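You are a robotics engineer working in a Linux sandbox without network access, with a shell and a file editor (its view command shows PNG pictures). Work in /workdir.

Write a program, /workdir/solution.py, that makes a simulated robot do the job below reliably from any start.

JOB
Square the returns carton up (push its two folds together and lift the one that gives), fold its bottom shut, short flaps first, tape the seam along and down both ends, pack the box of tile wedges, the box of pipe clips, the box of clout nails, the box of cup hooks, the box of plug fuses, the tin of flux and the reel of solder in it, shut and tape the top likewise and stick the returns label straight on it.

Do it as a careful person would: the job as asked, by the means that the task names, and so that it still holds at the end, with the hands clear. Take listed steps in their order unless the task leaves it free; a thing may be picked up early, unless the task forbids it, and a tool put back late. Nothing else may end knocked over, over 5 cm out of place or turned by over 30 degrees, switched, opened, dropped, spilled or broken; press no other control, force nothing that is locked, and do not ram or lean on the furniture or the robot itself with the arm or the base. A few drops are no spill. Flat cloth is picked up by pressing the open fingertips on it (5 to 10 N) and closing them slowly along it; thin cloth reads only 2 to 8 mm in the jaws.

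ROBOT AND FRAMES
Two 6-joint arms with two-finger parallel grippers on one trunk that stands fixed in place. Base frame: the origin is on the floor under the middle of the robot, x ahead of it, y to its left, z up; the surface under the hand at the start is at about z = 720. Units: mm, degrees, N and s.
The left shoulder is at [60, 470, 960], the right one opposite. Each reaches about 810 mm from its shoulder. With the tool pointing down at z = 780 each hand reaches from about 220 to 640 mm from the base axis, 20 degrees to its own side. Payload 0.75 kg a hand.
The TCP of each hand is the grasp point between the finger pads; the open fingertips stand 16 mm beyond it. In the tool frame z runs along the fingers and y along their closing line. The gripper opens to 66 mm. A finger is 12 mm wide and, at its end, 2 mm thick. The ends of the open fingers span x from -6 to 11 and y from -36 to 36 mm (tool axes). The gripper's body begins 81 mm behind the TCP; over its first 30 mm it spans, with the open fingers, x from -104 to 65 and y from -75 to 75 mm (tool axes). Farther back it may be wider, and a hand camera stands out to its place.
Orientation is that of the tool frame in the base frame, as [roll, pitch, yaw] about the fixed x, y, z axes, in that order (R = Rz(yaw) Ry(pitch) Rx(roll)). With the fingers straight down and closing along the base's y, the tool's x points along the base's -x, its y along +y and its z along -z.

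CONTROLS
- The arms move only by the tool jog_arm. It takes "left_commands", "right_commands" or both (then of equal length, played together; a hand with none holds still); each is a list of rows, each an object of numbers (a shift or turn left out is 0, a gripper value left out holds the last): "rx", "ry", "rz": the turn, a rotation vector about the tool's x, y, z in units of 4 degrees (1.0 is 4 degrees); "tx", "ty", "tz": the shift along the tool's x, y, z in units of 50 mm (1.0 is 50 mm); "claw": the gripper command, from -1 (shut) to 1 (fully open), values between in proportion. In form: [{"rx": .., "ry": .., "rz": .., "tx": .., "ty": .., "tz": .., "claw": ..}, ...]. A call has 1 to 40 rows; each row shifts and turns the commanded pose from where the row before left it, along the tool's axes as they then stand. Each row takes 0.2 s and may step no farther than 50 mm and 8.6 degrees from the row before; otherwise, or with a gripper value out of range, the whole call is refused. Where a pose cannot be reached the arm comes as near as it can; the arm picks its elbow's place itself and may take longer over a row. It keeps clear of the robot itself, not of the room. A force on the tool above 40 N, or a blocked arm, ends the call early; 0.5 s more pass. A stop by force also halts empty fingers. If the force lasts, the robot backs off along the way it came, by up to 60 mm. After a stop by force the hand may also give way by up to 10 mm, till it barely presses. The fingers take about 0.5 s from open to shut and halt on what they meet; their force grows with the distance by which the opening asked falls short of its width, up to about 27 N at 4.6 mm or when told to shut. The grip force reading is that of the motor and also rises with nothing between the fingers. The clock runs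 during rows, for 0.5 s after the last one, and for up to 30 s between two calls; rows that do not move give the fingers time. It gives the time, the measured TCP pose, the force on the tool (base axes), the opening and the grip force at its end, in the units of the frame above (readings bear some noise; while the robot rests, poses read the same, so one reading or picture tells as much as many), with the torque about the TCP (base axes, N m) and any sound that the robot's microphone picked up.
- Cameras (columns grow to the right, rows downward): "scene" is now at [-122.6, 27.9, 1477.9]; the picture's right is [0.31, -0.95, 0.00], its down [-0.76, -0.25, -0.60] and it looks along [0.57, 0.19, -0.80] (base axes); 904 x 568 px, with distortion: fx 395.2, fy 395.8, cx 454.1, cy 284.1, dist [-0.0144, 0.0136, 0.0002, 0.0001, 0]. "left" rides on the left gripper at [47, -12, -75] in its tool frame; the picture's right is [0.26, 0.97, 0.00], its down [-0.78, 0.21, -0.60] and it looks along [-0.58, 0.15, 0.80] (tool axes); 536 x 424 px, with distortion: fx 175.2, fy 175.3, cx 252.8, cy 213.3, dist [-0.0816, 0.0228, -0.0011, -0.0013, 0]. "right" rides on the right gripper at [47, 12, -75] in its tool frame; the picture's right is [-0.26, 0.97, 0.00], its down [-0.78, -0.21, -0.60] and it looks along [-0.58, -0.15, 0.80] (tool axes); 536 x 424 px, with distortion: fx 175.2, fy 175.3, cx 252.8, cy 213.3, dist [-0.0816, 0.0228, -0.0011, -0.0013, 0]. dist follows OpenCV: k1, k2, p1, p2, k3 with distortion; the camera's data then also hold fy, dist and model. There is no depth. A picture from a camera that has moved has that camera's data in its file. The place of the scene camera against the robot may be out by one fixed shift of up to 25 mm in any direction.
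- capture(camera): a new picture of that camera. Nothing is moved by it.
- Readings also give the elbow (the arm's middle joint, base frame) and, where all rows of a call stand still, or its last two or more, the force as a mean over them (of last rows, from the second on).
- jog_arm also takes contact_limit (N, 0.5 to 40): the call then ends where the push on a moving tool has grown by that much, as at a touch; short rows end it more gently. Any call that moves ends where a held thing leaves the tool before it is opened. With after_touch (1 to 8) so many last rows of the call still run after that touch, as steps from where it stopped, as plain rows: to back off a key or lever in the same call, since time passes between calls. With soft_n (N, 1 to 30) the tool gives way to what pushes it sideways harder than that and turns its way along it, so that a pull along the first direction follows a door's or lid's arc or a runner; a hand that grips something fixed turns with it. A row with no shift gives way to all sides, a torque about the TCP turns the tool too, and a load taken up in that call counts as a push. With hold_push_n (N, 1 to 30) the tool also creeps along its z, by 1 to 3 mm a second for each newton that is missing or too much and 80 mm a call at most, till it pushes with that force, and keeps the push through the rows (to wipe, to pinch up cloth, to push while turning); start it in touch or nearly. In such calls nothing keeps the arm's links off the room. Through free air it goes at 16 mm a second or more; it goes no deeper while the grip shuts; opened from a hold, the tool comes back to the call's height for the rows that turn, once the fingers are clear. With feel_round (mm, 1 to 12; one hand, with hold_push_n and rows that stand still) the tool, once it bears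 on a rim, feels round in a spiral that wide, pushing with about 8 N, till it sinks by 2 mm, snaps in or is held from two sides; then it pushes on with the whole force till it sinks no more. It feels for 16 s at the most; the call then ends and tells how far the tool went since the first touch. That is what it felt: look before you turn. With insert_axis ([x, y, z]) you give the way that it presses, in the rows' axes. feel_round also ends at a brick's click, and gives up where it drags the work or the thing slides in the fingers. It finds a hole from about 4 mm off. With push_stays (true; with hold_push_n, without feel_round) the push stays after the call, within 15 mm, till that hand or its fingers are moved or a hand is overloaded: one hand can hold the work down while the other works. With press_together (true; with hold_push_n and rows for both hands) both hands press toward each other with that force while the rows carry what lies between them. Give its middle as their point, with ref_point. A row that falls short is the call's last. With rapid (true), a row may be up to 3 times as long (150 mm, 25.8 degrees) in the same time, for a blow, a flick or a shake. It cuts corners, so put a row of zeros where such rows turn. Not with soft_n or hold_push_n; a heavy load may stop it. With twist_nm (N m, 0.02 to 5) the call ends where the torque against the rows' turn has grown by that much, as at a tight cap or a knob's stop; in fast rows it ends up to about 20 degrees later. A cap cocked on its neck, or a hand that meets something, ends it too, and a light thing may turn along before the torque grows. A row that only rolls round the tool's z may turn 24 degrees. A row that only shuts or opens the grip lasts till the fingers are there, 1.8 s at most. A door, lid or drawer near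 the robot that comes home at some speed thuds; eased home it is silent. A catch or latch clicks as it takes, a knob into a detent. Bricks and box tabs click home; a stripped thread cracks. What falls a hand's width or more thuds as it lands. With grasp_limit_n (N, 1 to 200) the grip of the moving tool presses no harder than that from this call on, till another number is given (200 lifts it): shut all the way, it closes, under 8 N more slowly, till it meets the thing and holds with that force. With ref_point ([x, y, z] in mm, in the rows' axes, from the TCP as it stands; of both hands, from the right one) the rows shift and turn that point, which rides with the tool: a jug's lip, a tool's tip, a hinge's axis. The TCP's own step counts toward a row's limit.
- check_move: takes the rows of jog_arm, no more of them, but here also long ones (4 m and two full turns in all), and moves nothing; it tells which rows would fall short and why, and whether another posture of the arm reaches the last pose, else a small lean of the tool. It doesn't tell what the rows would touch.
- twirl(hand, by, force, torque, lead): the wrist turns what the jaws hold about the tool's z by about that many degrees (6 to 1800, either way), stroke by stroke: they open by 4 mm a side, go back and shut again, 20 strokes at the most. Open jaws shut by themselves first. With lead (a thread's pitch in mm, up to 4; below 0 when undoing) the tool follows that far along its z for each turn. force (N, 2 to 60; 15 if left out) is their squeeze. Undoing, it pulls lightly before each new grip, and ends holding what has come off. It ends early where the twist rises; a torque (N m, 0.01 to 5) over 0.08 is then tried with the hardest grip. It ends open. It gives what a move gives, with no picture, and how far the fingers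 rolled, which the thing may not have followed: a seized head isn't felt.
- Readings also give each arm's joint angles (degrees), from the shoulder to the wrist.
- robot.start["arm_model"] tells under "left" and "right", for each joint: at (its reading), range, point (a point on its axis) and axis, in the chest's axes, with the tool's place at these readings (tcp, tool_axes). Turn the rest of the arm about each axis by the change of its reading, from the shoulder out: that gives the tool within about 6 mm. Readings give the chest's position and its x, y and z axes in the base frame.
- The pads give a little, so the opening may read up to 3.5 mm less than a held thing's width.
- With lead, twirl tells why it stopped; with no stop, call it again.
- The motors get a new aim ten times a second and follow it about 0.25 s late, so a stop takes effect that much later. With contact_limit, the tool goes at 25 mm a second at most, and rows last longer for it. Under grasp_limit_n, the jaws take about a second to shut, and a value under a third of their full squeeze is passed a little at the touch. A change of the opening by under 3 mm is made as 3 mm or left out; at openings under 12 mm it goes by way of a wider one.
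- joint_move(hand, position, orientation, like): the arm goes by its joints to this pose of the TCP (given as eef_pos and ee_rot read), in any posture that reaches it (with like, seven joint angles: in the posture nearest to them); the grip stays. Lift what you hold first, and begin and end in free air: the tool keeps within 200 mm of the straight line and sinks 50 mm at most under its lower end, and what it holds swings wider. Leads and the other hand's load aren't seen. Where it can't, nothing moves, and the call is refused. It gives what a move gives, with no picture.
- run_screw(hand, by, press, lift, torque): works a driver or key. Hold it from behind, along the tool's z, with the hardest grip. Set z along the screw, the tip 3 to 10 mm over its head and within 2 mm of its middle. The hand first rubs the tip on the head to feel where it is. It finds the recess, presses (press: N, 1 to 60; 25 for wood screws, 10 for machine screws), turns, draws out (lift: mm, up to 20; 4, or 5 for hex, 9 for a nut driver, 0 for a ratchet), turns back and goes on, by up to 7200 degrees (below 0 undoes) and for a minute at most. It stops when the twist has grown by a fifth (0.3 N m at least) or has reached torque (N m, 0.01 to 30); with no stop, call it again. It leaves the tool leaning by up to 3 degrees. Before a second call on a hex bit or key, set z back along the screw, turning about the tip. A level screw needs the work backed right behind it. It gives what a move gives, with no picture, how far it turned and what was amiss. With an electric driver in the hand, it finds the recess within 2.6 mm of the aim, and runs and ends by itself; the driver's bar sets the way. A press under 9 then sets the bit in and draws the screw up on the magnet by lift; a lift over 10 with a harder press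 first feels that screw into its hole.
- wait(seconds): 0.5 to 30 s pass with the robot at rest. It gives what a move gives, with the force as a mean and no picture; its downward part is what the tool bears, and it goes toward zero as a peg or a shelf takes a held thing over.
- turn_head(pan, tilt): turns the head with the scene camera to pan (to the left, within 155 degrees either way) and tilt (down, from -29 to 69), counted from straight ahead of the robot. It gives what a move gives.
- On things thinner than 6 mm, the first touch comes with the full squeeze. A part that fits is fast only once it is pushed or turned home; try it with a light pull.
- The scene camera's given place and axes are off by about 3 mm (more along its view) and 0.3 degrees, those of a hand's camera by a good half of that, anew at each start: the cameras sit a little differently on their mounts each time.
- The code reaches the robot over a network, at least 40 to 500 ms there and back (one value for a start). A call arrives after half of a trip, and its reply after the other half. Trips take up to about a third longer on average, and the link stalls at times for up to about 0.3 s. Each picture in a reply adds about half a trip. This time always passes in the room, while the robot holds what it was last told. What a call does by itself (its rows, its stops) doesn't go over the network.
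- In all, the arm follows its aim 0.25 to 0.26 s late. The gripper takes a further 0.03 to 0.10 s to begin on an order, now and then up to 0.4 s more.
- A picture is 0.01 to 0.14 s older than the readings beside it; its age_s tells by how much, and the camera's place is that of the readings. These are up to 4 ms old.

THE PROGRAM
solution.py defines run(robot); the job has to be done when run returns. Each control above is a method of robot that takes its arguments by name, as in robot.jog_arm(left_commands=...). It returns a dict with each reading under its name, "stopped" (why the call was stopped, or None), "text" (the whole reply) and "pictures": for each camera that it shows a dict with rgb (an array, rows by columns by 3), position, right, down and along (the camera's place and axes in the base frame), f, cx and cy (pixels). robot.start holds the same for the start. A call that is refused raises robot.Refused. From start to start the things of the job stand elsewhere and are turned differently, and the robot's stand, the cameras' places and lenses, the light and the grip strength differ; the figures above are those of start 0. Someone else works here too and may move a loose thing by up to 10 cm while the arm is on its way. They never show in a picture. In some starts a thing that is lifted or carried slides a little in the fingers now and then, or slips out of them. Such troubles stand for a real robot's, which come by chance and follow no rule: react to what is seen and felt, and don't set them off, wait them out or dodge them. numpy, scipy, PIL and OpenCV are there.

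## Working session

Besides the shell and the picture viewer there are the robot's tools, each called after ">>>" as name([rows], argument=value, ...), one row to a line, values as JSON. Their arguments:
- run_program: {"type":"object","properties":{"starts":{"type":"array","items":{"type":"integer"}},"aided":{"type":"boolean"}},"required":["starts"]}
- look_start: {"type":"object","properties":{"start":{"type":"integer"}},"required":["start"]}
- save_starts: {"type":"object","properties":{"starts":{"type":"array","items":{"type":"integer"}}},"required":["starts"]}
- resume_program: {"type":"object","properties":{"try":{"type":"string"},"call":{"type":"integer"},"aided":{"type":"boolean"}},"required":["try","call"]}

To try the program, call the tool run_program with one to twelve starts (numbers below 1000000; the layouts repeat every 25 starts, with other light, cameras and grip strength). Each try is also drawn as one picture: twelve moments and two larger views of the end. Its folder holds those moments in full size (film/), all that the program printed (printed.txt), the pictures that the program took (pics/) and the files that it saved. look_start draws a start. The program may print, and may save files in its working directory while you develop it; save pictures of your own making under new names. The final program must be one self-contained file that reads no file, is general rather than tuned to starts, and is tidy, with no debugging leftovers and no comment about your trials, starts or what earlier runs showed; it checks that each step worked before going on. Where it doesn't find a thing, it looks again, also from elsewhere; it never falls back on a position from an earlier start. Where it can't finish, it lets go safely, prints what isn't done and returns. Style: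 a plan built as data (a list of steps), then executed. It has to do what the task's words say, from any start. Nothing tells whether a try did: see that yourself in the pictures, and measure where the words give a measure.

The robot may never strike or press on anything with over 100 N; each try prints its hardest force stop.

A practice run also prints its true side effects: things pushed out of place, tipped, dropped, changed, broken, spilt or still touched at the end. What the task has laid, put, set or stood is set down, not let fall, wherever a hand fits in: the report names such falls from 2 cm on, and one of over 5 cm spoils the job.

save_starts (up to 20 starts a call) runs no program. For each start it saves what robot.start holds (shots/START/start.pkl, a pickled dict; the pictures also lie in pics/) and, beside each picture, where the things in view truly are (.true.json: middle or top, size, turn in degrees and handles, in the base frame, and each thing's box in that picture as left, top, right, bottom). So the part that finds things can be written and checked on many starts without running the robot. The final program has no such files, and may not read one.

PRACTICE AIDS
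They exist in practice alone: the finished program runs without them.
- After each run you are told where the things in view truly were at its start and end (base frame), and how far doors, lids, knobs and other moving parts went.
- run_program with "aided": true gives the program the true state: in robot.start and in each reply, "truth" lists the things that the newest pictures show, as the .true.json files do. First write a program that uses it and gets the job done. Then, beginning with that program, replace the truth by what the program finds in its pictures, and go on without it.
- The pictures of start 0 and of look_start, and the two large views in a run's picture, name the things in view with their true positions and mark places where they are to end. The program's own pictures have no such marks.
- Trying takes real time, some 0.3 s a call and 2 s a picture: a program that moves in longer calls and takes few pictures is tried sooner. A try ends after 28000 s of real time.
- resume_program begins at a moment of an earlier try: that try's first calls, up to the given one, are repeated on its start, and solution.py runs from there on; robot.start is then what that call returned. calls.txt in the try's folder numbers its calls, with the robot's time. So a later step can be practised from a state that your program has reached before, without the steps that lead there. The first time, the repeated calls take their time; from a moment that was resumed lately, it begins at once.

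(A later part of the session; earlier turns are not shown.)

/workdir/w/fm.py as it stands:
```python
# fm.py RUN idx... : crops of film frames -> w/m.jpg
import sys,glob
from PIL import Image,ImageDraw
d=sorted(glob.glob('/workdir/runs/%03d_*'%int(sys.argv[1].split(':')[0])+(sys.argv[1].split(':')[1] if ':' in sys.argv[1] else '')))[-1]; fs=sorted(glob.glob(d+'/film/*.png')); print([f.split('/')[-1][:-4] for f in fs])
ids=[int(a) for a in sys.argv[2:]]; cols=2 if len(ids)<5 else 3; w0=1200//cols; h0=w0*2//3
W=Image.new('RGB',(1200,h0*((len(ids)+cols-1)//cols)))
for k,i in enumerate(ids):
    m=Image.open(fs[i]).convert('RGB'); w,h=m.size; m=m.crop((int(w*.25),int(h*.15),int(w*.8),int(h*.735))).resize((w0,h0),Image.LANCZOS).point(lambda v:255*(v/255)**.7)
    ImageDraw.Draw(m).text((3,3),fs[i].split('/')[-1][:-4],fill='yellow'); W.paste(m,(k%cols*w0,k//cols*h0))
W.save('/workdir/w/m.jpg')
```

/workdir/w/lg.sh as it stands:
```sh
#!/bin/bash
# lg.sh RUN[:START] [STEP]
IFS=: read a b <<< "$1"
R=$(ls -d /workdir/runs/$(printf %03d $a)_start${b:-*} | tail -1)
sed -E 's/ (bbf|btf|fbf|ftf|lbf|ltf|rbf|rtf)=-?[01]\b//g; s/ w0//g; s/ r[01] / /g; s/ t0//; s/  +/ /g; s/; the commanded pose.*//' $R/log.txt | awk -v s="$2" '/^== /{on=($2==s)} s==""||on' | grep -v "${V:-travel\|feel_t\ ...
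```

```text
truly, at the end (base frame, mm): returns carton middle [440.0, 18.0, 772.0], turned -23.0 degrees; reel of solder middle [421.0, -32.0, 772.0], turned -158.0 degrees; returns label middle [399.0, -108.0, 825.0], turned -112.0 degrees; red tape gun middle [420.0, -425.0, 749.0], turned 4.0 degrees; returns carton back wall middle [380.0, -145.0, 772.0], turned to 92.3 degrees (shut 90.0, open 0.0); returns carton back top flap middle [396.0, -105.0, 823.0], turned to 90.1 degrees (shut 90.0, open 0.0)
truly, parts that move: returns carton left wall turns from 90 (shut) to 0 (open) degrees: 2 at the start, 2 to 135 on the way, 87.7 at the end; returns carton front bottom flap turns from 90 (shut) to 0 (open) degrees: 0 at the start, -1.5 to 90.3 on the way, 90 at the end; returns carton left bottom flap turns from 90 (shut) to 0 (open) degrees: 0 at the start, 0 to 145.7 on the way, 89.8 at the end; returns carton back wall turns from 90 (shut) to 0 (open) degrees: 178 at the start, 45 to 178 on the way, 92.3 at the end; returns carton back bottom flap turns from 90 (shut) to 0 (open) degrees: 0 at the start, -4.5 to 90.3 on the way, 90 at the end; returns carton front top flap turns from 90 (shut) to 0 (open) degrees: 0 at the start, -0.2 to 90.3 on the way, 90.2 at the end; returns carton left top flap turns from 90 (shut) to 0 (open) degrees: 0 at the start, 0 to 148.8 on the way, 90.6 at the end; returns carton back top flap turns from 90 (shut) to 0 (open) degrees: 0 at the start, -0.7 to 90.3 on the way, 90.1 at the end
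pack the box of pipe clips: the grip has missed the box of pipe clips
done

start 137: the program ran to its end; ended at 1183 s after 387 calls; force stops 2, the hardest at 44 N; side effects: none; picture: runs/095_start137/film.png
truly, at the start (base frame, mm): returns carton middle [422.0, 46.0, 722.0], turned -93.0 degrees; box of tile wedges middle [459.0, 268.0, 738.0], turned -73.0 degrees; returns carton inside top [377.0, 49.0, 808.0], turned -93.0 degrees; box of pipe clips middle [554.0, 226.0, 737.0], turned -12.0 degrees; box of clout nails middle [416.0, 372.0, 736.0], turned -121.0 degrees; box of cup hooks middle [324.0, 243.0, 734.0], turned 69.0 degrees; box of plug fuses middle [665.0, 193.0, 731.0], turned 44.0 degrees; tin of flux middle [569.0, 326.0, 737.0], turned -125.0 degrees; reel of solder middle [660.0, 293.0, 734.0], turned 88.0 degrees; returns label middle [693.0, -279.0, 795.0], turned -55.0 degrees; returns carton back bottom flap middle [318.0, -118.0, 732.0], turned to 0.0 degrees (shut 90.0, open 0.0); returns carton front bottom flap middle [328.0, 52.0, 722.0], turned to 0.0 degrees (shut 90.0, open 0.0); returns carton back wall middle [412.0, -124.0, 732.0], turned to 178.0 degrees (shut 90.0, open 0.0); returns carton left bottom flap middle [334.0, 86.0, 729.0], turned to 0.0 degrees (shut 90.0, open 0.0); returns carton left wall middle [424.0, 81.0, 729.0], turned to 2.0 degrees (shut 90.0, open 0.0); returns carton back top flap middle [505.0, -129.0, 732.0], turned to 0.0 degrees (shut 90.0, open 0.0)
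truly, at the end (base frame, mm): returns carton middle [511.0, 35.0, 772.0], turned -38.0 degrees; box of pipe clips middle [540.0, -43.0, 744.0], turned -36.0 degrees; box of plug fuses middle [487.0, -93.0, 774.0], turned -34.0 degrees; tin of flux middle [434.0, -70.0, 774.0], turned -135.0 degrees; reel of solder middle [484.0, -10.0, 767.0], turned 80.0 degrees; returns label middle [693.0, -279.0, 795.0], turned -55.0 degrees; red tape gun middle [440.0, -342.0, 749.0], turned -7.0 degrees; returns carton back top flap middle [403.0, -99.0, 866.0], turned to 1.2 degrees (shut 90.0, open 0.0)
truly, parts that move: returns carton back bottom flap turns from 90 (shut) to 0 (open) degrees: 0 at the start, -2.6 to 90.4 on the way, 90 at the end; returns carton front bottom flap turns from 90 (shut) to 0 (open) degrees: 0 at the start, -1.5 to 90.4 on the way, 90 at the end; returns carton back wall turns from 90 (shut) to 0 (open) degrees: 178 at the start, 45 to 178 on the way, 88.9 at the end; returns carton left bottom flap turns from 90 (shut) to 0 (open) degrees: 0 at the start, 0 to 144.3 on the way, 89.7 at the end; returns carton left wall turns from 90 (shut) to 0 (open) degrees: 2 at the start, 2 to 135 on the way, 91.1 at the end; returns carton back top flap turns from 90 (shut) to 0 (open) degrees: 0 at the start, -0.2 to 1.7 on the way, 1.2 at the end; returns carton left top flap turns from 90 (shut) to 0 (open) degrees: 0 at the start, 0 to 137.8 on the way, 82.2 at the end; returns carton front top flap turns from 90 (shut) to 0 (open) degrees: 0 at the start, -0.6 to 5.9 on the way, 3.3 at the end
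tape the bottom: the tape does not cover the seam
fold the top shut: stopped in row 30 (right hand): the force on the tool passed its limit at 44 N (the readings are from after the stop); the commanded pose is now the measured one
fold the top shut: a flap does not go down
fold the top shut: stopped in row 30 (right hand): the force on the tool passed its limit at 42 N (the readings are from after the stop); the commanded pose is now the measured one
fold the top shut: the left hand cannot reach [538.  74. 783.]
fold the top shut: the left hand cannot reach [541.  73. 783.]
FAILED at 16

start 138: the program ran to its end; ended at 633 s after 213 calls; force stops 0; side effects: none; picture: runs/095_start138/film.png
truly, at the start (base frame, mm): returns carton middle [420.0, -94.0, 722.0], turned -105.0 degrees; box of tile wedges middle [274.0, 129.0, 738.0], turned 123.0 degrees; returns carton inside top [377.0, -82.0, 808.0], turned -105.0 degrees; box of pipe clips middle [385.0, 271.0, 737.0], turned -141.0 degrees; box of clout nails middle [612.0, 283.0, 736.0], turned -97.0 degrees; box of cup hooks middle [255.0, 258.0, 734.0], turned 52.0 degrees; box of plug fuses middle [516.0, 266.0, 731.0], turned 97.0 degrees; tin of flux middle [373.0, 170.0, 737.0], turned 97.0 degrees; reel of solder middle [620.0, -99.0, 734.0], turned -152.0 degrees; returns label middle [621.0, -388.0, 795.0], turned -91.0 degrees; returns carton back wall middle [376.0, -258.0, 732.0], turned to 178.0 degrees (shut 90.0, open 0.0); returns carton left wall middle [429.0, -60.0, 729.0], turned to 2.0 degrees (shut 90.0, open 0.0); returns carton front bottom flap middle [329.0, -69.0, 722.0], turned to 0.0 degrees (shut 90.0, open 0.0); returns carton back bottom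 flap middle [285.0, -233.0, 732.0], turned to 0.0 degrees (shut 90.0, open 0.0); returns carton left bottom flap middle [342.0, -36.0, 729.0], turned to 0.0 degrees (shut 90.0, open 0.0); returns carton front top flap middle [511.0, -118.0, 722.0], turned to 0.0 degrees (shut 90.0, open 0.0)
truly, at the end (base frame, mm): returns carton middle [326.0, 55.0, 856.0], turned 168.0 degrees; box of tile wedges middle [511.0, 172.0, 738.0], turned 146.0 degrees; returns carton inside top [307.0, -30.0, 901.0], turned 168.0 degrees; box of pipe clips middle [385.0, 271.0, 737.0], turned -141.0 degrees; box of clout nails middle [612.0, 283.0, 736.0], turned -97.0 degrees; box of cup hooks middle [255.0, 258.0, 734.0], turned 52.0 degrees; box of plug fuses middle [516.0, 266.0, 731.0], turned 97.0 degrees; tin of flux middle [373.0, 170.0, 737.0], turned 97.0 degrees; reel of solder middle [620.0, -99.0, 734.0], turned -152.0 degrees; returns label middle [621.0, -388.0, 795.0], turned -91.0 degrees; returns carton back wall middle [294.0, -116.0, 856.0], turned to 87.9 degrees (shut 90.0, open 0.0); returns carton back top flap middle [294.0, -116.0, 763.0], turned to 0.2 degrees (shut 90.0, open 0.0); returns carton back bottom flap middle [302.0, -82.0, 933.0], turned to 53.3 degrees (shut 90.0, open 0.0); returns carton right bottom flap middle [233.0, -12.0, 901.0], turned to 92.7 degrees (shut 90.0, open 0.0); returns carton left bottom flap middle [386.0, -49.0, 904.0], turned to 88.9 degrees (shut 90.0, open 0.0); returns carton right wall middle [191.0, -4.0, 856.0], turned to 92.1 degrees (shut 90.0, open 0.0)
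truly, parts that move: returns carton back wall turns from 90 (shut) to 0 (open) degrees: 178 at the start, 45.3 to 178 on the way, 87.9 at the end; returns carton left wall turns from 90 (shut) to 0 (open) degrees: 2 at the start, 2 to 134.7 on the way, 92.1 at the end; returns carton front bottom flap turns from 90 (shut) to 0 (open) degrees: 0 at the start, -1.5 to 90.3 on the way, 53.4 at the end; returns carton back bottom flap turns from 90 (shut) to 0 (open) degrees: 0 at the start, -5.2 to 90.3 on the way, 53.3 at the end; returns carton left bottom flap turns from 90 (shut) to 0 (open) degrees: 0 at the start, 0 to 144.9 on the way, 88.9 at the end; returns carton front top flap turns from 90 (shut) to 0 (open) degrees: 0 at the start, 0 to 0.1 on the way, 0.1 at the end; returns carton back top flap turns from 90 (shut) to 0 (open) degrees: 0 at the start, -1.2 to 1.8 on the way, 0.2 at the end; returns carton left top flap turns from 90 (shut) to 0 (open) degrees: 0 at the start, 0 to 0 on the way, -0 at the end
tape the bottom: stopped in row 6 (right hand): the held thing left the tool; the commanded pose is now the measured one
tape the bottom: the tape has not caught on the carton
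tape the bottom: an arm fell short at row 24 (row 24: the arm would meet the robot's body; short by 9.0 mm and 3.0 degrees)
tape the bottom: an arm fell short at row 24 (row 24: the arm would meet the robot's body; short by 6.0 mm and 2.0 degrees)
tape the bottom: an arm fell short at row 24 (row 24: the arm would meet the robot's body; short by 8.0 mm and 2.0 degrees)
FAILED at 6

start 140: the program ran to its end; ended at 998 s after 298 calls; force stops 0; side effects: none; picture: runs/095_start140/film.png
truly, at the start (base frame, mm): box of tile wedges middle [451.0, 180.0, 738.0], turned -92.0 degrees; returns carton inside top [375.0, -99.0, 808.0], turned -83.0 degrees; box of pipe clips middle [295.0, 149.0, 737.0], turned 84.0 degrees; box of clout nails middle [360.0, 250.0, 736.0], turned -52.0 degrees; box of cup hooks middle [540.0, 240.0, 734.0], turned -95.0 degrees; box of plug fuses middle [493.0, 84.0, 731.0], turned -50.0 degrees; tin of flux middle [600.0, 119.0, 737.0], turned 157.0 degrees; reel of solder middle [648.0, -125.0, 734.0], turned 95.0 degrees; returns label middle [666.0, -359.0, 795.0], turned -75.0 degrees; returns carton left bottom flap middle [326.0, -69.0, 729.0], turned to 0.0 degrees (shut 90.0, open 0.0); returns carton front bottom flap middle [326.0, -104.0, 722.0], turned to 0.0 degrees (shut 90.0, open 0.0); returns carton left wall middle [415.0, -59.0, 729.0], turned to 2.0 degrees (shut 90.0, open 0.0); returns carton back bottom flap middle [346.0, -273.0, 732.0], turned to 0.0 degrees (shut 90.0, open 0.0); returns carton back wall middle [439.0, -262.0, 732.0], turned to 178.0 degrees (shut 90.0, open 0.0); returns carton left top flap middle [504.0, -48.0, 729.0], turned to 0.0 degrees (shut 90.0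, open 0.0); returns carton front top flap middle [512.0, -83.0, 722.0], turned to 0.0 degrees (shut 90.0, open 0.0)
truly, at the end (base frame, mm): returns carton middle [427.0, 77.0, 772.0], turned -26.0 degrees; returns carton inside top [388.0, -1.0, 728.0], turned -26.0 degrees; box of pipe clips middle [467.0, 6.0, 744.0], turned 154.0 degrees; box of clout nails middle [368.0, -35.0, 742.0], turned -26.0 degrees; box of cup hooks middle [400.0, 38.0, 740.0], turned -23.0 degrees; box of plug fuses middle [429.0, -62.0, 774.0], turned -25.0 degrees; tin of flux middle [379.0, -36.0, 774.0], turned 164.0 degrees; reel of solder middle [648.0, -125.0, 734.0], turned 95.0 degrees; returns label middle [666.0, -359.0, 795.0], turned -75.0 degrees; red tape gun middle [481.0, -552.0, 749.0], turned 1.0 degrees; returns carton back top flap middle [356.0, -81.0, 866.0], turned to 0.5 degrees (shut 90.0, open 0.0)
truly, parts that move: returns carton left bottom flap turns from 90 (shut) to 0 (open) degrees: 0 at the start, 0 to 146.6 on the way, 89.9 at the end; returns carton front bottom flap turns from 90 (shut) to 0 (open) degrees: 0 at the start, -1.5 to 90.3 on the way, 90.2 at the end; returns carton left wall turns from 90 (shut) to 0 (open) degrees: 2 at the start, 2 to 135 on the way, 87.7 at the end; returns carton back bottom flap turns from 90 (shut) to 0 (open) degrees: 0 at the start, -4.7 to 90.3 on the way, 90 at the end; returns carton back wall turns from 90 (shut) to 0 (open) degrees: 178 at the start, 45 to 178 on the way, 92.3 at the end; returns carton left top flap turns from 90 (shut) to 0 (open) degrees: 0 at the start, 0 to 0 on the way, 0 at the end; returns carton front top flap turns from 90 (shut) to 0 (open) degrees: 0 at the start,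 -0.4 to 1.3 on the way, 0.3 at the end; returns carton back top flap turns from 90 (shut) to 0 (open) degrees: 0 at the start, 0 to 2.3 on the way, 0.5 at the end
pack the reel of solder: no hand can bring the reel of solder into the carton
pack the reel of solder: no hand can bring the reel of solder into the carton
pack the reel of solder: no hand can bring the reel of solder into the carton
pack the reel of solder: no hand can bring the reel of solder into the carton
pack the reel of solder: no hand can bring the reel of solder into the carton
pack the reel of solder: no hand can bring the reel of solder into the carton
pack the reel of solder: no hand can bring the reel of solder into the carton
pack the reel of solder: no hand can bring the reel of solder into the carton
FAILED at 14

start 141: the program ran to its end; ended at 889 s after 310 calls; force stops 0; side effects: none; picture: runs/095_start141/film.png
truly, at the start (base frame, mm): box of tile wedges middle [465.0, 189.0, 738.0], turned 95.0 degrees; returns carton inside top [440.0, -3.0, 808.0], turned -103.0 degrees; box of pipe clips middle [465.0, 290.0, 737.0], turned 89.0 degrees; box of clout nails middle [584.0, 360.0, 736.0], turned -86.0 degrees; box of cup hooks middle [390.0, 379.0, 734.0], turned -78.0 degrees; box of plug fuses middle [669.0, 128.0, 731.0], turned 16.0 degrees; tin of flux middle [565.0, 212.0, 737.0], turned 63.0 degrees; reel of solder middle [665.0, 318.0, 734.0], turned 141.0 degrees; returns label middle [688.0, -267.0, 795.0], turned -99.0 degrees; returns carton back bottom flap middle [355.0, -158.0, 732.0], turned to 0.0 degrees (shut 90.0, open 0.0); returns carton front bottom flap middle [392.0, 8.0, 722.0], turned to 0.0 degrees (shut 90.0,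 open 0.0); returns carton left bottom flap middle [403.0, 41.0, 729.0], turned to 0.0 degrees (shut 90.0, open 0.0); returns carton back wall middle [447.0, -179.0, 732.0], turned to 178.0 degrees (shut 90.0, open 0.0); returns carton left wall middle [491.0, 21.0, 729.0], turned to 2.0 degrees (shut 90.0, open 0.0); returns carton back top flap middle [538.0, -199.0, 732.0], turned to 0.0 degrees (shut 90.0, open 0.0); returns carton front top flap middle [575.0, -33.0, 722.0], turned to 0.0 degrees (shut 90.0, open 0.0)
truly, at the end (base frame, mm): returns carton middle [460.0, 97.0, 772.0], turned -30.0 degrees; box of tile wedges middle [450.0, -45.0, 745.0], turned 154.0 degrees; returns carton inside top [416.0, 22.0, 728.0], turned -30.0 degrees; box of pipe clips middle [465.0, 290.0, 737.0], turned 89.0 degrees; box of clout nails middle [584.0, 360.0, 736.0], turned -86.0 degrees; box of cup hooks middle [390.0, 379.0, 734.0], turned -78.0 degrees; box of plug fuses middle [629.0, 270.0, 731.0], turned 10.0 degrees; tin of flux middle [565.0, 212.0, 737.0], turned 63.0 degrees; reel of solder middle [665.0, 318.0, 734.0], turned 141.0 degrees; returns label middle [688.0, -267.0, 795.0], turned -99.0 degrees; returns carton left top flap middle [313.0, 81.0, 862.0], turned to 0.0 degrees (shut 90.0, open 0.0); red tape gun middle [603.0, -430.0, 749.0], turned -7.0 degrees; returns carton front top flap middle [459.0, 96.0, 866.0], turned to 1.4 degrees (shut 90.0, open 0.0)
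truly, parts that move: returns carton back bottom flap turns from 90 (shut) to 0 (open) degrees: 0 at the start, -5.2 to 90.3 on the way, 90 at the end; returns carton front bottom flap turns from 90 (shut) to 0 (open) degrees: 0 at the start, -1.5 to 90.3 on the way, 90.2 at the end; returns carton left bottom flap turns from 90 (shut) to 0 (open) degrees: 0 at the start, 0 to 148.4 on the way, 90 at the end; returns carton back wall turns from 90 (shut) to 0 (open) degrees: 178 at the start, 45 to 178 on the way, 92 at the end; returns carton left wall turns from 90 (shut) to 0 (open) degrees: 2 at the start, 2 to 135 on the way, 88 at the end; returns carton back top flap turns from 90 (shut) to 0 (open) degrees: 0 at the start, 0 to 6.7 on the way, 1.9 at the end; returns carton front top flap turns from 90 (shut) to 0 (open) degrees: 0 at the start, -0.1 to 2.8 on the way, 1.4 at the end; returns carton right bottom flap turns from 90 (shut) to 0 (open) degrees: -0 at the start, -0 to 147.5 on the way, 89.9 at the end
pack the box of tile wedges: the box of tile wedges still lies on the table
pack the box of tile wedges: the box of tile wedges is not where it was
pack the box of tile wedges: no hand can bring the box of tile wedges into the carton
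pack the box of tile wedges: the box of tile wedges is not where it was
pack the box of tile wedges: the box of tile wedges is nowhere to be seen
pack the box of tile wedges: the box of tile wedges is nowhere to be seen
pack the box of tile wedges: no hand can bring the box of tile wedges into the carton
pack the box of tile wedges: no hand can bring the box of tile wedges into the carton
FAILED at 8

start 142: the program ran to its end; ended at 835 s after 286 calls; force stops 0; side effects: none; picture: runs/095_start142/film.png
truly, at the start (base frame, mm): returns carton middle [393.0, 6.0, 722.0], turned -85.0 degrees; box of tile wedges middle [541.0, 310.0, 738.0], turned 14.0 degrees; returns carton inside top [349.0, 2.0, 808.0], turned -85.0 degrees; box of pipe clips middle [304.0, 206.0, 737.0], turned 12.0 degrees; box of clout nails middle [447.0, 200.0, 736.0], turned -147.0 degrees; box of cup hooks middle [313.0, 322.0, 734.0], turned 59.0 degrees; box of plug fuses middle [615.0, 91.0, 731.0], turned -62.0 degrees; tin of flux middle [546.0, 208.0, 737.0], turned 135.0 degrees; reel of solder middle [663.0, 191.0, 734.0], turned -93.0 degrees; returns label middle [654.0, -297.0, 795.0], turned -85.0 degrees; returns carton front bottom flap middle [300.0, -2.0, 722.0], turned to 0.0 degrees (shut 90.0, open 0.0); returns carton left bottom flap middle [300.0, 33.0, 729.0], turned to 0.0 degrees (shut 90.0, open 0.0); returns carton back bottom flap middle [314.0, -172.0, 732.0], turned to 0.0 degrees (shut 90.0, open 0.0); returns carton left wall middle [390.0, 41.0, 729.0], turned to 2.0 degrees (shut 90.0, open 0.0); returns carton back wall middle [407.0, -164.0, 732.0], turned to 178.0 degrees (shut 90.0, open 0.0); returns carton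 left top flap middle [480.0, 48.0, 729.0], turned to 0.0 degrees (shut 90.0, open 0.0)
truly, at the end (base frame, mm): returns carton middle [399.0, 75.0, 772.0], turned -24.0 degrees; box of tile wedges middle [413.0, -71.0, 745.0], turned -23.0 degrees; returns carton inside top [363.0, -5.0, 728.0], turned -24.0 degrees; box of pipe clips middle [440.0, 8.0, 744.0], turned 156.0 degrees; box of clout nails middle [346.0, -37.0, 742.0], turned 157.0 degrees; box of cup hooks middle [372.0, 37.0, 740.0], turned 158.0 degrees; box of plug fuses middle [434.0, 6.0, 772.0], turned -27.0 degrees; tin of flux middle [357.0, -36.0, 774.0], turned 139.0 degrees; reel of solder middle [725.0, 164.0, 734.0], turned -106.0 degrees; returns label middle [654.0, -297.0, 795.0], turned -85.0 degrees; red tape gun middle [552.0, -483.0, 749.0], turned 4.0 degrees; returns carton back top flap middle [334.0, -86.0, 866.0], turned to 0.9 degrees (shut 90.0, open 0.0); returns carton front top flap middle [398.0, 74.0, 866.0], turned to 0.3 degrees (shut 90.0, open 0.0)
truly, parts that move: returns carton front bottom flap turns from 90 (shut) to 0 (open) degrees: 0 at the start, -1.5 to 90.3 on the way, 90.2 at the end; returns carton left bottom flap turns from 90 (shut) to 0 (open) degrees: 0 at the start, 0 to 144.2 on the way, 89.9 at the end; returns carton back bottom flap turns from 90 (shut) to 0 (open) degrees: 0 at the start, -4.6 to 90.3 on the way, 90 at the end; returns carton left wall turns from 90 (shut) to 0 (open) degrees: 2 at the start, 2 to 135 on the way, 87.7 at the end; returns carton back wall turns from 90 (shut) to 0 (open) degrees: 178 at the start, 45 to 178 on the way, 92.3 at the end; returns carton left top flap turns from 90 (shut) to 0 (open) degrees: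 0 at the start, 0 to 0 on the way, 0 at the end; returns carton front top flap turns from 90 (shut) to 0 (open) degrees: 0 at the start, 0 to 0.4 on the way, 0.3 at the end; returns carton back top flap turns from 90 (shut) to 0 (open) degrees: 0 at the start, -1.1 to 1.8 on the way, 0.9 at the end
pack the reel of solder: the grip has missed the reel of solder
pack the reel of solder: the grip has missed the reel of solder
pack the reel of solder: no hand can bring the reel of solder into the carton
pack the reel of solder: no hand can bring the reel of solder into the carton
pack the reel of solder: no hand can bring the reel of solder into the carton
pack the reel of solder: no hand can bring the reel of solder into the carton
pack the reel of solder: no hand can bring the reel of solder into the carton
pack the reel of solder: no hand can bring the reel of solder into the carton
FAILED at 14

start 143: the program ran to its end; ended at 791 s after 227 calls; force stops 4, the hardest at 42 N; side effects: none; picture: runs/095_start143/film.png
truly, at the start (base frame, mm): returns carton middle [477.0, 30.0, 722.0], turned -101.0 degrees; box of tile wedges middle [655.0, 295.0, 738.0], turned -175.0 degrees; returns carton inside top [433.0, 38.0, 808.0], turned -101.0 degrees; box of pipe clips middle [316.0, 328.0, 737.0], turned 131.0 degrees; box of clout nails middle [403.0, 447.0, 736.0], turned 36.0 degrees; box of cup hooks middle [502.0, 398.0, 734.0], turned -58.0 degrees; box of plug fuses middle [588.0, 413.0, 731.0], turned -121.0 degrees; tin of flux middle [677.0, 173.0, 737.0], turned 131.0 degrees; reel of solder middle [512.0, 298.0, 734.0], turned 117.0 degrees; returns label middle [665.0, -245.0, 795.0], turned -90.0 degrees; returns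 carton back bottom flap middle [354.0, -120.0, 732.0], turned to 0.0 degrees (shut 90.0, open 0.0); returns carton front bottom flap middle [385.0, 47.0, 722.0], turned to 0.0 degrees (shut 90.0, open 0.0); returns carton left bottom flap middle [395.0, 81.0, 729.0], turned to 0.0 degrees (shut 90.0, open 0.0); returns carton back wall middle [446.0, -137.0, 732.0], turned to 178.0 degrees (shut 90.0, open 0.0); returns carton left wall middle [484.0, 64.0, 729.0], turned to 2.0 degrees (shut 90.0, open 0.0); returns carton left top flap middle [572.0, 48.0, 729.0], turned to 0.0 degrees (shut 90.0, open 0.0)
truly, at the end (base frame, mm): returns carton middle [424.0, 6.0, 856.0], turned 162.0 degrees; box of tile wedges middle [655.0, 295.0, 738.0], turned -175.0 degrees; returns carton inside top [398.0, -76.0, 901.0], turned 162.0 degrees; box of pipe clips middle [316.0, 328.0, 737.0], turned 131.0 degrees; box of clout nails middle [403.0, 447.0, 736.0], turned 36.0 degrees; box of cup hooks middle [502.0, 398.0, 734.0], turned -58.0 degrees; box of plug fuses middle [588.0, 413.0, 731.0], turned -121.0 degrees; tin of flux middle [426.0, 340.0, 737.0], turned 130.0 degrees; reel of solder middle [512.0, 298.0, 734.0], turned 117.0 degrees; returns label middle [665.0, -245.0, 795.0], turned -90.0 degrees; returns carton back bottom flap middle [376.0, -124.0, 933.0], turned to 53.4 degrees (shut 90.0, open 0.0); returns carton back wall middle [365.0, -157.0, 856.0], turned to 92.3 degrees (shut 90.0, open 0.0); red tape gun middle [499.0, -366.0, 749.0], turned 4.0 degrees; returns carton left bottom flap middle [470.0, -98.0, 904.0], turned to 89.1 degrees (shut 90.0, open 0.0); returns carton back top flap middle [365.0, -156.0, 763.0], turned to 1.2 degrees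 (shut 90.0, open 0.0); returns carton right bottom flap middle [319.0, -53.0, 903.0], turned to 90.8 degrees (shut 90.0, open 0.0)
truly, parts that move: returns carton back bottom flap turns from 90 (shut) to 0 (open) degrees: 0 at the start, -6.2 to 90.3 on the way, 53.4 at the end; returns carton front bottom flap turns from 90 (shut) to 0 (open) degrees: 0 at the start, -1.5 to 90.3 on the way, 53.4 at the end; returns carton left bottom flap turns from 90 (shut) to 0 (open) degrees: 0 at the start, 0 to 145.2 on the way, 89.1 at the end; returns carton back wall turns from 90 (shut) to 0 (open) degrees: 178 at the start, 45 to 178 on the way, 92.3 at the end; returns carton left wall turns from 90 (shut) to 0 (open) degrees: 2 at the start, 2 to 135 on the way, 87.7 at the end; returns carton left top flap turns from 90 (shut) to 0 (open) degrees: 0 at the start, 0 to 0 on the way, 0 at the end; returns carton back top flap turns from 90 (shut) to 0 (open) degrees: 0 at the start, 0 to 2.1 on the way, 1.2 at the end; returns carton front top flap turns from 90 (shut) to 0 (open) degrees: 0 at the start, 0 to 0.3 on the way, 0.3 at the end
tape the bottom: stopped in row 13 (right hand): the force on the tool passed its limit at 42 N (the readings are from after the stop); the commanded pose is now the measured one
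tape the bottom: stopped in row 13 (right hand): the force on the tool passed its limit at 40 N (the readings are from after the stop); the commanded pose is now the measured one
tape the bottom: stopped in row 12 (right hand): the force on the tool passed its limit at 41 N (the readings are from after the stop); the commanded pose is now the measured one
tape the bottom: the tape does not cover the seam
tape the bottom: stopped in row 14 (right hand): the force on the tool passed its limit at 40 N (the readings are from after the stop); the commanded pose is now the measured one
FAILED at 6

start 144: the program ran to its end; ended at 1246 s after 410 calls; force stops 0; side effects: none; picture: runs/095_start144/film.png
truly, at the start (base frame, mm): returns carton middle [273.0, -42.0, 722.0], turned -73.0 degrees; box of tile wedges middle [490.0, 272.0, 738.0], turned 170.0 degrees; returns carton inside top [230.0, -54.0, 808.0], turned -73.0 degrees; box of pipe clips middle [220.0, 203.0, 737.0], turned -92.0 degrees; box of clout nails middle [401.0, 255.0, 736.0], turned -85.0 degrees; box of cup hooks middle [316.0, 245.0, 734.0], turned 49.0 degrees; box of plug fuses middle [342.0, 160.0, 731.0], turned 13.0 degrees; tin of flux middle [307.0, 339.0, 737.0], turned 105.0 degrees; reel of solder middle [560.0, 60.0, 734.0], turned -144.0 degrees; returns label middle [582.0, -363.0, 795.0], turned -87.0 degrees; returns carton back top flap middle [412.0, -177.0, 732.0], turned to 0.0 degrees (shut 90.0, open 0.0); returns carton back wall middle [322.0, -204.0, 732.0], turned to 178.0 degrees (shut 90.0, open 0.0); returns carton front top flap middle [363.0, -15.0, 722.0], turned to 0.0 degrees (shut 90.0, open 0.0); returns carton left top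 flap middle [349.0, 18.0, 729.0], turned to 0.0 degrees (shut 90.0, open 0.0); returns carton back bottom flap middle [232.0, -231.0, 732.0], turned to 0.0 degrees (shut 90.0, open 0.0); returns carton left wall middle [263.0, -8.0, 729.0], turned to 2.0 degrees (shut 90.0, open 0.0)
truly, at the end (base frame, mm): returns carton middle [438.0, 25.0, 772.0], turned -26.0 degrees; reel of solder middle [422.0, -26.0, 767.0], turned -115.0 degrees; returns label middle [385.0, -92.0, 825.0], turned -116.0 degrees; red tape gun middle [335.0, -392.0, 749.0], turned 14.0 degrees; label feeder middle [608.0, -362.0, 757.0], turned -87.0 degrees; returns carton back wall middle [366.0, -133.0, 772.0], turned to 91.8 degrees (shut 90.0, open 0.0); returns carton back top flap middle [385.0, -94.0, 823.0], turned to 90.1 degrees (shut 90.0, open 0.0)
truly, parts that move: returns carton back top flap turns from 90 (shut) to 0 (open) degrees: 0 at the start, -1.7 to 90.3 on the way, 90.1 at the end; returns carton back wall turns from 90 (shut) to 0 (open) degrees: 178 at the start, 45 to 178 on the way, 91.8 at the end; returns carton front top flap turns from 90 (shut) to 0 (open) degrees: 0 at the start, -0.3 to 90.3 on the way, 90.2 at the end; returns carton left top flap turns from 90 (shut) to 0 (open) degrees: 0 at the start, 0 to 142.5 on the way, 90 at the end; returns carton back bottom flap turns from 90 (shut) to 0 (open) degrees: 0 at the start, -3.8 to 90.3 on the way, 90 at the end; returns carton left wall turns from 90 (shut) to 0 (open) degrees: 2 at the start, 2 to 135 on the way, 88.1 at the end; returns carton left bottom flap turns from 90 (shut) to 0 (open) degrees: 0 at the start, 0 to 148.6 on the way, 89.7 at the end; returns carton front bottom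 flap turns from 90 (shut) to 0 (open) degrees: 0 at the start, -1.5 to 90.3 on the way, 90.1 at the end
clear the working room: an arm fell short at row 24 (row 24: the arm would meet the robot's body; short by 5.0 mm and 0.0 degrees)
done

start 145: the program ran to its end; ended at 1126 s after 364 calls; force stops 0; side effects: none; picture: runs/095_start145/film.png
truly, at the start (base frame, mm): returns carton middle [329.0, 11.0, 722.0], turned -88.0 degrees; box of tile wedges middle [434.0, 236.0, 738.0], turned 92.0 degrees; returns carton inside top [285.0, 9.0, 808.0], turned -88.0 degrees; box of pipe clips middle [295.0, 248.0, 737.0], turned -156.0 degrees; box of clout nails middle [415.0, 351.0, 736.0], turned -171.0 degrees; box of cup hooks middle [306.0, 368.0, 734.0], turned -60.0 degrees; box of plug fuses middle [552.0, 350.0, 731.0], turned 67.0 degrees; tin of flux middle [569.0, 253.0, 737.0], turned -105.0 degrees; reel of solder middle [589.0, 110.0, 734.0], turned 4.0 degrees; returns label middle [712.0, -249.0, 795.0], turned -87.0 degrees; returns carton left wall middle [328.0, 46.0, 729.0], turned to 2.0 degrees (shut 90.0, open 0.0); returns carton back wall middle [336.0, -159.0, 732.0], turned to 178.0 degrees (shut 90.0, open 0.0); returns carton front top flap middle [423.0, 15.0, 722.0], turned to 0.0 degrees (shut 90.0, open 0.0); returns carton left top flap middle [418.0, 49.0, 729.0], turned to 0.0 degrees (shut 90.0, open 0.0); returns carton back top flap middle [430.0, -155.0, 732.0], turned to 0.0 degrees (shut 90.0, open 0.0); returns carton front bottom flap middle [236.0, 7.0, 722.0], turned to 0.0 degrees (shut 90.0, open 0.0)
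truly, at the end (base frame, mm): returns carton middle [437.0, 26.0, 772.0], turned -27.0 degrees; reel of solder middle [418.0, -24.0, 771.0], turned 9.0 degrees; returns label middle [384.0, -96.0, 825.0], turned -117.0 degrees; red tape gun middle [545.0, -426.0, 749.0], turned 8.0 degrees; returns carton back wall middle [365.0, -132.0, 772.0], turned to 92.3 degrees (shut 90.0, open 0.0); returns carton back top flap middle [384.0, -93.0, 823.0], turned to 90.1 degrees (shut 90.0, open 0.0)
truly, parts that move: returns carton left wall turns from 90 (shut) to 0 (open) degrees: 2 at the start, 2 to 135 on the way, 87.7 at the end; returns carton back wall turns from 90 (shut) to 0 (open) degrees: 178 at the start, 45 to 178 on the way, 92.3 at the end; returns carton front top flap turns from 90 (shut) to 0 (open) degrees: 0 at the start, 0 to 90.3 on the way, 90.1 at the end; returns carton left top flap turns from 90 (shut) to 0 (open) degrees: 0 at the start, 0 to 145 on the way, 89.8 at the end; returns carton back top flap turns from 90 (shut) to 0 (open) degrees: 0 at the start, -0.8 to 90.3 on the way, 90.1 at the end; returns carton front bottom flap turns from 90 (shut) to 0 (open) degrees: 0 at the start, -1.5 to 90.3 on the way, 90.1 at the end; returns carton back bottom flap turns from 90 (shut) to 0 (open) degrees: 0 at the start, -4.5 to 90.3 on the way, 90 at the end; returns carton left bottom flap turns from 90 (shut) to 0 (open) degrees: 0 at the start, 0 to 149 on the way, 89.7 at the end
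done
```

```bash
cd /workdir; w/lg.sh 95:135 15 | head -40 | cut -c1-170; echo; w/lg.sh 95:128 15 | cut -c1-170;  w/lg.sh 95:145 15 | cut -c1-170
```

```text
== 15 slide the carton clear of the robot n=293 t=850 cpu=63
 [294s] C 366,58,772 y-19 t90
 carton 343,-27,160 -> 344,-27,161 q0.88
299 slide L 479,67,805 e 2,0,2 F 1,-1,-1 w66 R 346,-177,797 e 0,1,-3 F 1,0,-4 w66
 [302s] C 381,60,772 y-27 t90
 carton 412,-55,152 -> 348,-21,153 q0.89
 carton 412,-55,152 -> 346,-21,153 q0.90
 carton 412,-55,152 -> 349,-21,153 q0.88
 carton 412,-55,152 -> 348,-21,153 q0.89
 carton 412,-55,152 -> 348,-21,153 q0.89
 [303s] C 381,60,772 y-27 t90
 carton 348,-21,153 -> 349,-21,153 q0.88
!! slide the carton clear of the robot: the carton does not stand where it should
 [304s] C 381,60,772 y-27 t90
 carton 349,-21,153 -> 348,-21,153 q0.89
307 slide L 478,67,804 e 1,1,1 F -4,2,1 w66 R 348,-174,804 e 0,2,-1 F 2,2,-4 w66
 [310s] C 380,58,772 y-27 t90
 carton 412,-55,152 -> 347,-23,153 q0.89
 carton 412,-55,152 -> 346,-23,153 q0.90
 carton 412,-55,152 -> 346,-22,153 q0.89
 carton 412,-55,152 -> 347,-23,153 q0.89
 carton 412,-55,152 -> 347,-23,153 q0.89
 [311s] C 380,58,772 y-27 t90
 carton 347,-23,153 -> 346,-23,153 q0.89
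!! slide the carton clear of the robot: the carton does not stand where it should
 [312s] C 380,58,772 y-27 t90
 carton 346,-23,153 -> 346,-23,153 q0.88
315 slide L 479,68,804 e 2,1,1 F -5,1,1 w66 R 348,-174,805 e 0,1,0 F 2,2,-3 w66
 [318s] C 379,57,772 y-27 t90
 carton 412,-55,152 -> 347,-24,153 q0.89
 carton 412,-55,152 -> 346,-24,153 q0.90
 carton 412,-55,152 -> 358,3,129 q0.71
 carton 412,-55,152 -> 346,-24,153 q0.89
 carton 412,-55,152 -> 347,-24,153 q0.89
 [319s] C 379,57,772 y-27 t90
 carton 347,-24,153 -> 346,-24,153 q0.89
!! slide the carton clear of the robot: the carton does not stand where it should
 [320s] C 379,57,772 y-27 t90
 carton 346,-24,153 -> 345,-23,153 q0.89
323 slide L 480,67,805 e 3,0,2 F -3,1,1 w66 R 347,-173,805 e -1,2,-1 F 2,1,-3 w66

== 15 slide the carton clear of the robot n=349 t=1130 cpu=72
 [350s] C 394,50,772 y-20 t90
 carton 368,-34,161 -> 369,-34,161 q0.74
354 slide L 478,65,804 e 1,-2,1 F -4,1,2 w66 R 346,-177,797 e 0,1,-4 F 0,1,-4 w66
 [357s] C 407,47,772 y-27 t90
 carton 412,-55,152 -> 372,-32,153 q0.75
 carton 412,-55,152 -> 370,-32,153 q0.75
 carton 412,-55,152 -> 371,-32,153 q0.73
 carton 412,-55,152 -> 371,-32,153 q0.74
 carton 412,-55,152 -> 371,-32,153 q0.75
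 [358s] C 407,47,772 y-27 t90
 carton 371,-32,153 -> 372,-32,153 q0.76
!! slide the carton clear of the robot: the carton does not stand where it should
 [359s] C 407,47,772 y-27 t90
 carton 372,-32,153 -> 371,-32,153 q0.75
362 slide L 478,65,803 e 1,-2,0 F -2,2,1 w66 R 348,-176,799 e 1,2,1 F 1,2,0 w66
 [365s] C 443,27,772 y-27 t90 bw=92
 carton 412,-55,152 -> 408,-53,153 q0.73
 [366s] C 443,27,772 y-27 t90 bw=92
 carton 408,-53,153 -> 408,-53,153 q0.72
 carton 408,-53,153 -> 407,-53,153 q0.73
 carton 408,-53,153 -> 407,-53,153 q0.72
 carton 408,-53,153 -> 407,-53,153 q0.71
 carton 408,-53,153 -> 408,-53,153 q0.72
== 15 slide the carton clear of the robot n=272 t=806 cpu=61
 [273s] C 363,58,772 y-20 t90
 carton 341,-24,160 -> 342,-24,160 q0.87
277 slide L 477,65,801 e 0,-3,0 F -4,3,2 w66 R 348,-176,803 e 1,2,5 F 0,1,1 w66
 [280s] C 436,28,772 y-27 t90 bw=92
 carton 412,-55,152 -> 405,-51,153 q0.91
 [281s] C 436,28,772 y-27 t90 bw=92
 carton 405,-51,153 -> 405,-51,153 q0.91
```

```bash
cd /workdir; w/lg.sh 95:137 15 | cut -c1-170; w/lg.sh 95:137 16 | head -32 | cut -c1-170; echo; w/lg.sh 95:145 16 | head -22 | cut -c1-170; python3 w/fm.py 95:start137 9 10 11
```

```text
== 15 slide the carton clear of the robot n=329 t=955 cpu=64
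 [330s] C 434,85,772 y-27 t90
 carton 394,6,154 -> 394,6,154 q0.91
334 slide L 480,69,806 e 3,3,3 F -4,2,2 w66 R 344,-178,798 e -2,1,1 F 2,1,0 w66
 [337s] C 448,26,772 y-28 t90 bw=91
 carton 412,-55,152 -> 408,-54,152 q0.91
 [338s] C 448,26,772 y-28 t90 bw=91
 carton 408,-54,152 -> 407,-53,152 q0.91
== 16 fold the top shut n=338 t=980 cpu=64
 [339s] C 448,26,772 y-28 t90 bw=91
 carton 407,-53,152 -> 407,-53,152 q0.91
344 fold_short_flaps L 345,-11,821 e 6,6,-5 F 6,-7,1 R 458,-119,823 e -14,8,-13 r2 F -6,-1,4
345 fold_short_flaps L 341,-10,821 e 2,7,-4 F -2,6,5
346 fold_short_flaps L 327,-8,805 e 0,3,2 F 6,-7,1 R 462,-122,819 e -13,7,-12 r2 F -10,0,10
348 fold_top L 251,31,902 e 1,1,4 F 2,-6,-1
350 fold_long_flaps L 442,2,834 e 15,18,-6 r2 F 2,6,23
 [351s] C 418,-6,772 y-9 t90 bbf=90 bw=90 fbf=90 ftf=6 ltf=83 rbf=90 rtf=113 rw=90
 carton 407,-53,152 -> 405,-93,172 q0.80
 carton 407,-53,152 -> 410,-94,172 q0.78
 carton 407,-53,152 -> 405,-93,172 q0.81
 carton 407,-53,152 -> 370,-124,84 q0.83
 carton 407,-53,152 -> 330,-81,171 q0.33
352 fold_long_flaps R 464,-163,948 e -3,-1,-2 F 4,2,-1
 TROUBLE stopped in row 30 (right hand): the force on the tool passed its limit at 44 N (the readings are from after the stop)
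354 fold_long_flaps R 426,-185,833 e 0,0,0 F 0,0,1
!! fold the top shut: stopped in row 30 (right hand): the force on the tool passed its limit at 44 N (the readings are from after the stop)
 [360s] C 451,12,772 y-17 t90 bw=89
 carton 405,-93,172 -> 423,-72,163 q0.66
 carton 405,-93,172 -> 423,-72,163 q0.67
 carton 405,-93,172 -> 384,-154,149 q-0.03
 carton 405,-93,172 -> 263,-26,166 q0.32
 carton 405,-93,172 -> 302,-177,146 q-0.19
365 slide L 508,88,839 e 31,22,36 r4 F -5,2,2 w66 R 347,-176,798 e 0,2,0 F 1,1,-1 w66
 [368s] C 465,21,772 y-28 t90 bw=89
 carton 412,-55,152 -> 423,-57,152 q0.77
371 fold_long_flaps L 481,14,840 e 32,37,1 r3 F 1,-1,3
!! fold the top shut: a flap does not go down
 [374s] C 469,7,772 y-31 t90 bw=90
 carton 423,-57,152 -> 423,-68,150 q0.79
376 fold_long_flaps L 485,1,837 e 35,36,-2 r4 F -1,3,4

== 16 fold the top shut n=281 t=832 cpu=61
 [282s] C 436,28,772 y-27 t90 bw=92
 carton 405,-51,153 -> 404,-51,153 q0.91
287 fold_short_flaps L 341,-13,821 e 6,3,-5 F 6,-6,3 R 458,-114,825 e -12,9,-11 r2 F -5,-1,4
288 fold_short_flaps L 337,-13,823 e 2,3,-2 F -4,7,5
289 fold_short_flaps L 324,-8,797 e 0,2,-6 F 6,-7,1 R 462,-118,819 e -11,7,-12 r2 F -7,2,8
291 fold_top L 247,28,898 e 2,-2,-1 F 3,-7,-1
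293 fold_long_flaps L 425,-13,843 e 2,0,4 F 1,1,26
 [294s] C 437,27,772 y-27 t90 bbf=90 bw=92 ftf=90 ltf=90 lw=88 rbf=90 rtf=112 rw=88
 carton 404,-51,153 -> 405,-51,154 q0.88
295 fold_long_flaps R 463,-158,948 e -3,0,-2 F 1,2,-2
297 fold_long_flaps R 378,-83,839 e -10,4,-2 F -8,-7,26
299 fold_long_flaps R 338,-177,894 e 1,0,0 F -4,-2,0
301 fold_long_flaps L 475,75,891 e 0,-2,-3 F 5,-6,0
 [303s] C 437,27,772 y-27 t90 btf=53 bw=92
 carton 405,-51,154 -> 403,-51,153 q0.87
 [304s] C 437,27,772 y-27 t90 btf=53 bw=92
 carton 403,-51,153 -> 405,-51,153 56,55 q0.88
['00_0s', '01_104s', '02_220s', '03_441s', '04_570s', '05_729s', '06_823s', '07_897s', '08_955s', '09_1034s', '10_1139s', '11_1183s']
```

```bash
cd /workdir; w/lg.sh 95:143 5 | tail -22 | cut -c1-170; w/lg.sh 95:143 6 | head -64 | cut -c1-170
```

```text
117 fold_short_flaps L 327,-35,909 e 8,6,-1 F 7,-9,3 R 463,-80,907 e -8,6,-3 F -2,2,4
118 fold_short_flaps L 321,-39,908 e 2,2,-1 F -3,8,5 R 469,-87,906 e -2,0,-4 F 5,6,3
119 fold_short_flaps L 306,-41,884 e -4,-2,-4 F 0,6,1 R 486,-91,887 e 4,-1,0 F -3,2,3
121 fold_bottom L 224,-11,982 e 1,1,-1 F 2,-7,2 R 565,-122,982 e -1,-1,0 F -7,-4,-2
 [124s] C 431,8,856 y160 t90 btf=2 bw=92 lbf=94
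 carton 396,-64,163 -> 401,-67,160 q0.68
 carton 396,-64,163 -> 403,-68,160 q0.69
 carton 396,-64,163 -> 401,-68,160 q0.68
 carton 396,-64,163 -> 402,-68,160 q0.68
 carton 396,-64,163 -> 402,-68,160 q0.68
126 fold_bottom R 368,-162,950 e 0,-2,-1 F -3,-3,1
128 fold_long_flaps L 423,-20,922 e 13,6,-1 r2 F 8,-6,21
 [129s] C 415,22,856 y160 t90 bbf=2 bw=88 fbf=90 lbf=90 lw=92 rbf=91
 carton 401,-68,160 -> 390,-59,161 q0.77
130 fold_long_flaps R 353,-201,951 e 0,2,0 F 4,2,-1
132 fold_long_flaps R 375,-97,922 e -2,-1,-3 F 0,0,22
134 fold_long_flaps R 340,-202,977 e 0,0,0 F 3,2,0
136 fold_long_flaps L 456,67,977 e -1,-1,-1 F 6,-7,2
 [138s] C 421,9,856 y161 t90 bbf=53 bw=92 lbf=89
 carton 390,-59,161 -> 392,-69,161 q0.83
 [139s] C 421,9,856 y161 t90 bbf=53 bw=92 lbf=89
 carton 392,-69,161 -> 393,-69,161 55,55 q0.83
== 6 tape the bottom n=139 t=479 cpu=53
 [140s] C 421,9,856 y161 t90 bbf=53 bw=92 lbf=89
 carton 392,-69,161 -> 392,-69,161 q0.83
143 tape L 291,-34,922 e -2,1,-2 F -2,2,19 w65
 hand sees tape gun q0.41 387,-397,6 -> 404,-392,6 err 22,6,1
 TROUBLE stopped in row 13 (right hand): the force on the tool passed its limit at 42 N (the readings are from after the stop)
147 take_gun R 477,-381,785 e 0,0,0 F 1,1,-2 w50
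!! tape the bottom: stopped in row 13 (right hand): the force on the tool passed its limit at 42 N (the readings are from after the stop)
 [153s] C 422,5,856 y161 t90 bbf=53 btf=2 bw=92 lbf=89 rbf=91
 carton 392,-69,161 -> 393,-74,162 q0.82
155 tape L 292,-44,936 e -1,-4,11 r2 F -1,0,8 w66
 hand sees tape gun q0.38 414,-384,3 -> 428,-382,2 err 20,5,0
 TROUBLE stopped in row 13 (right hand): the force on the tool passed its limit at 40 N (the readings are from after the stop)
158 take_gun R 502,-374,785 e 0,0,0 F 0,0,-2 w50
!! tape the bottom: stopped in row 13 (right hand): the force on the tool passed its limit at 40 N (the readings are from after the stop)
 [164s] C 422,5,856 y161 t90 bbf=53 bw=92 lbf=89 rbf=91
 carton 393,-74,162 -> 393,-74,162 q0.82
166 tape L 290,-46,941 e 0,-6,21 r3 F 0,-2,5 w66
 hand sees tape gun q0.38 440,-372,-1 -> 453,-372,-1 err 20,4,1
 TROUBLE stopped in row 12 (right hand): the force on the tool passed its limit at 41 N (the readings are from after the stop)
169 take_gun R 528,-365,785 e 0,0,0 F 0,0,2 w50
!! tape the bottom: stopped in row 12 (right hand): the force on the tool passed its limit at 41 N (the readings are from after the stop)
 [175s] C 421,3,856 y162 t90 bbf=53 bw=92 lbf=89 rbf=91
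 carton 393,-74,162 -> 393,-76,163 q0.83
177 tape L 290,-51,948 e 0,-7,28 r4 F -1,0,4 w66
 hand sees tape gun q0.35 464,-360,-5 -> 477,-361,-4 err 19,3,2
180 take_gun R 528,-364,742 e 0,1,2 F -4,-1,7 w50
182 take_gun R 527,-366,807 e -1,-1,-4 F 4,1,-8 w22
185 tape R 547,-107,1032 e -10,11,-6 r3 F 9,3,-4 w22 heard:rip
188 tape R 355,-58,1059 e 6,-5,-10 r3 F 1,-4,0 w22
189 tape L 289,-53,949 e -1,-10,29 r4 F -1,-1,-2 w66
190 tape L 285,-50,1001 e -4,-7,41 r4 F -1,0,-10 w66
191 tape L 280,26,1017 e -1,-7,47 r7 F 1,-4,-1
193 tape L 438,-12,944 e 2,-6,20 r3 F 1,-1,2
195 tape R 147,15,1019 e 19,-1,9 r6 F 0,2,2 w22 heard:snap, thud
198 tape R 171,3,1120 e 1,-1,-3 F 0,1,-7 w22
199 tape L 435,-14,1018 e -1,-8,58 r6 F 1,-1,-3
202 put_back R 438,-392,741 e 0,0,1 F -1,0,-2 w22
203 put_back R 438,-391,741 e 0,0,1 F -1,0,0 w22
205 put_back R 428,-394,816 e -1,-1,-1 F 2,1,-3 w50
 [207s] C 297,48,856 y-175 t90 bbf=42 bw=91
 carton 393,-76,163 -> 311,-36,-174 q0.77
 carton 393,-76,163 -> 313,-36,-174 q0.76
 carton 393,-76,163 -> 333,0,96 q0.75
 carton 393,-76,163 -> 309,-36,-174 q0.77
 carton 393,-76,163 -> 315,-36,-174 q0.76
 cover 0.32
!! tape the bottom: the tape does not cover the seam
 [208s] C 297,48,856 y-175 t90 bbf=42 bw=91
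 carton 315,-36,-174 -> 303,-37,-175 q0.76
213 slide L 443,49,891 e 6,-22,51 r7 F 5,-2,-3 w66 R 354,-194,840 e -1,1,0 F 2,1,-5 w66
 [216s] C 425,7,856 y162 t90 bbf=43 btf=2 bw=92 lbf=89 rbf=91
 carton 396,-62,163 -> 399,-73,162 q0.80
218 tape L 297,-47,944 e 2,-7,24 r3 F 0,2,5 w66
 hand sees tape gun q0.45 387,-397,6 -> 409,-393,7 err 26,7,1
 TROUBLE stopped in row 14 (right hand): the force on the tool passed its limit at 40 N (the readings are from after the stop)
222 take_gun R 480,-382,788 e 0,0,0 F -1,0,0 w50
!! tape the bottom: stopped in row 14 (right hand): the force on the tool passed its limit at 40 N (the readings are from after the stop)
!! FAILED at 6
```

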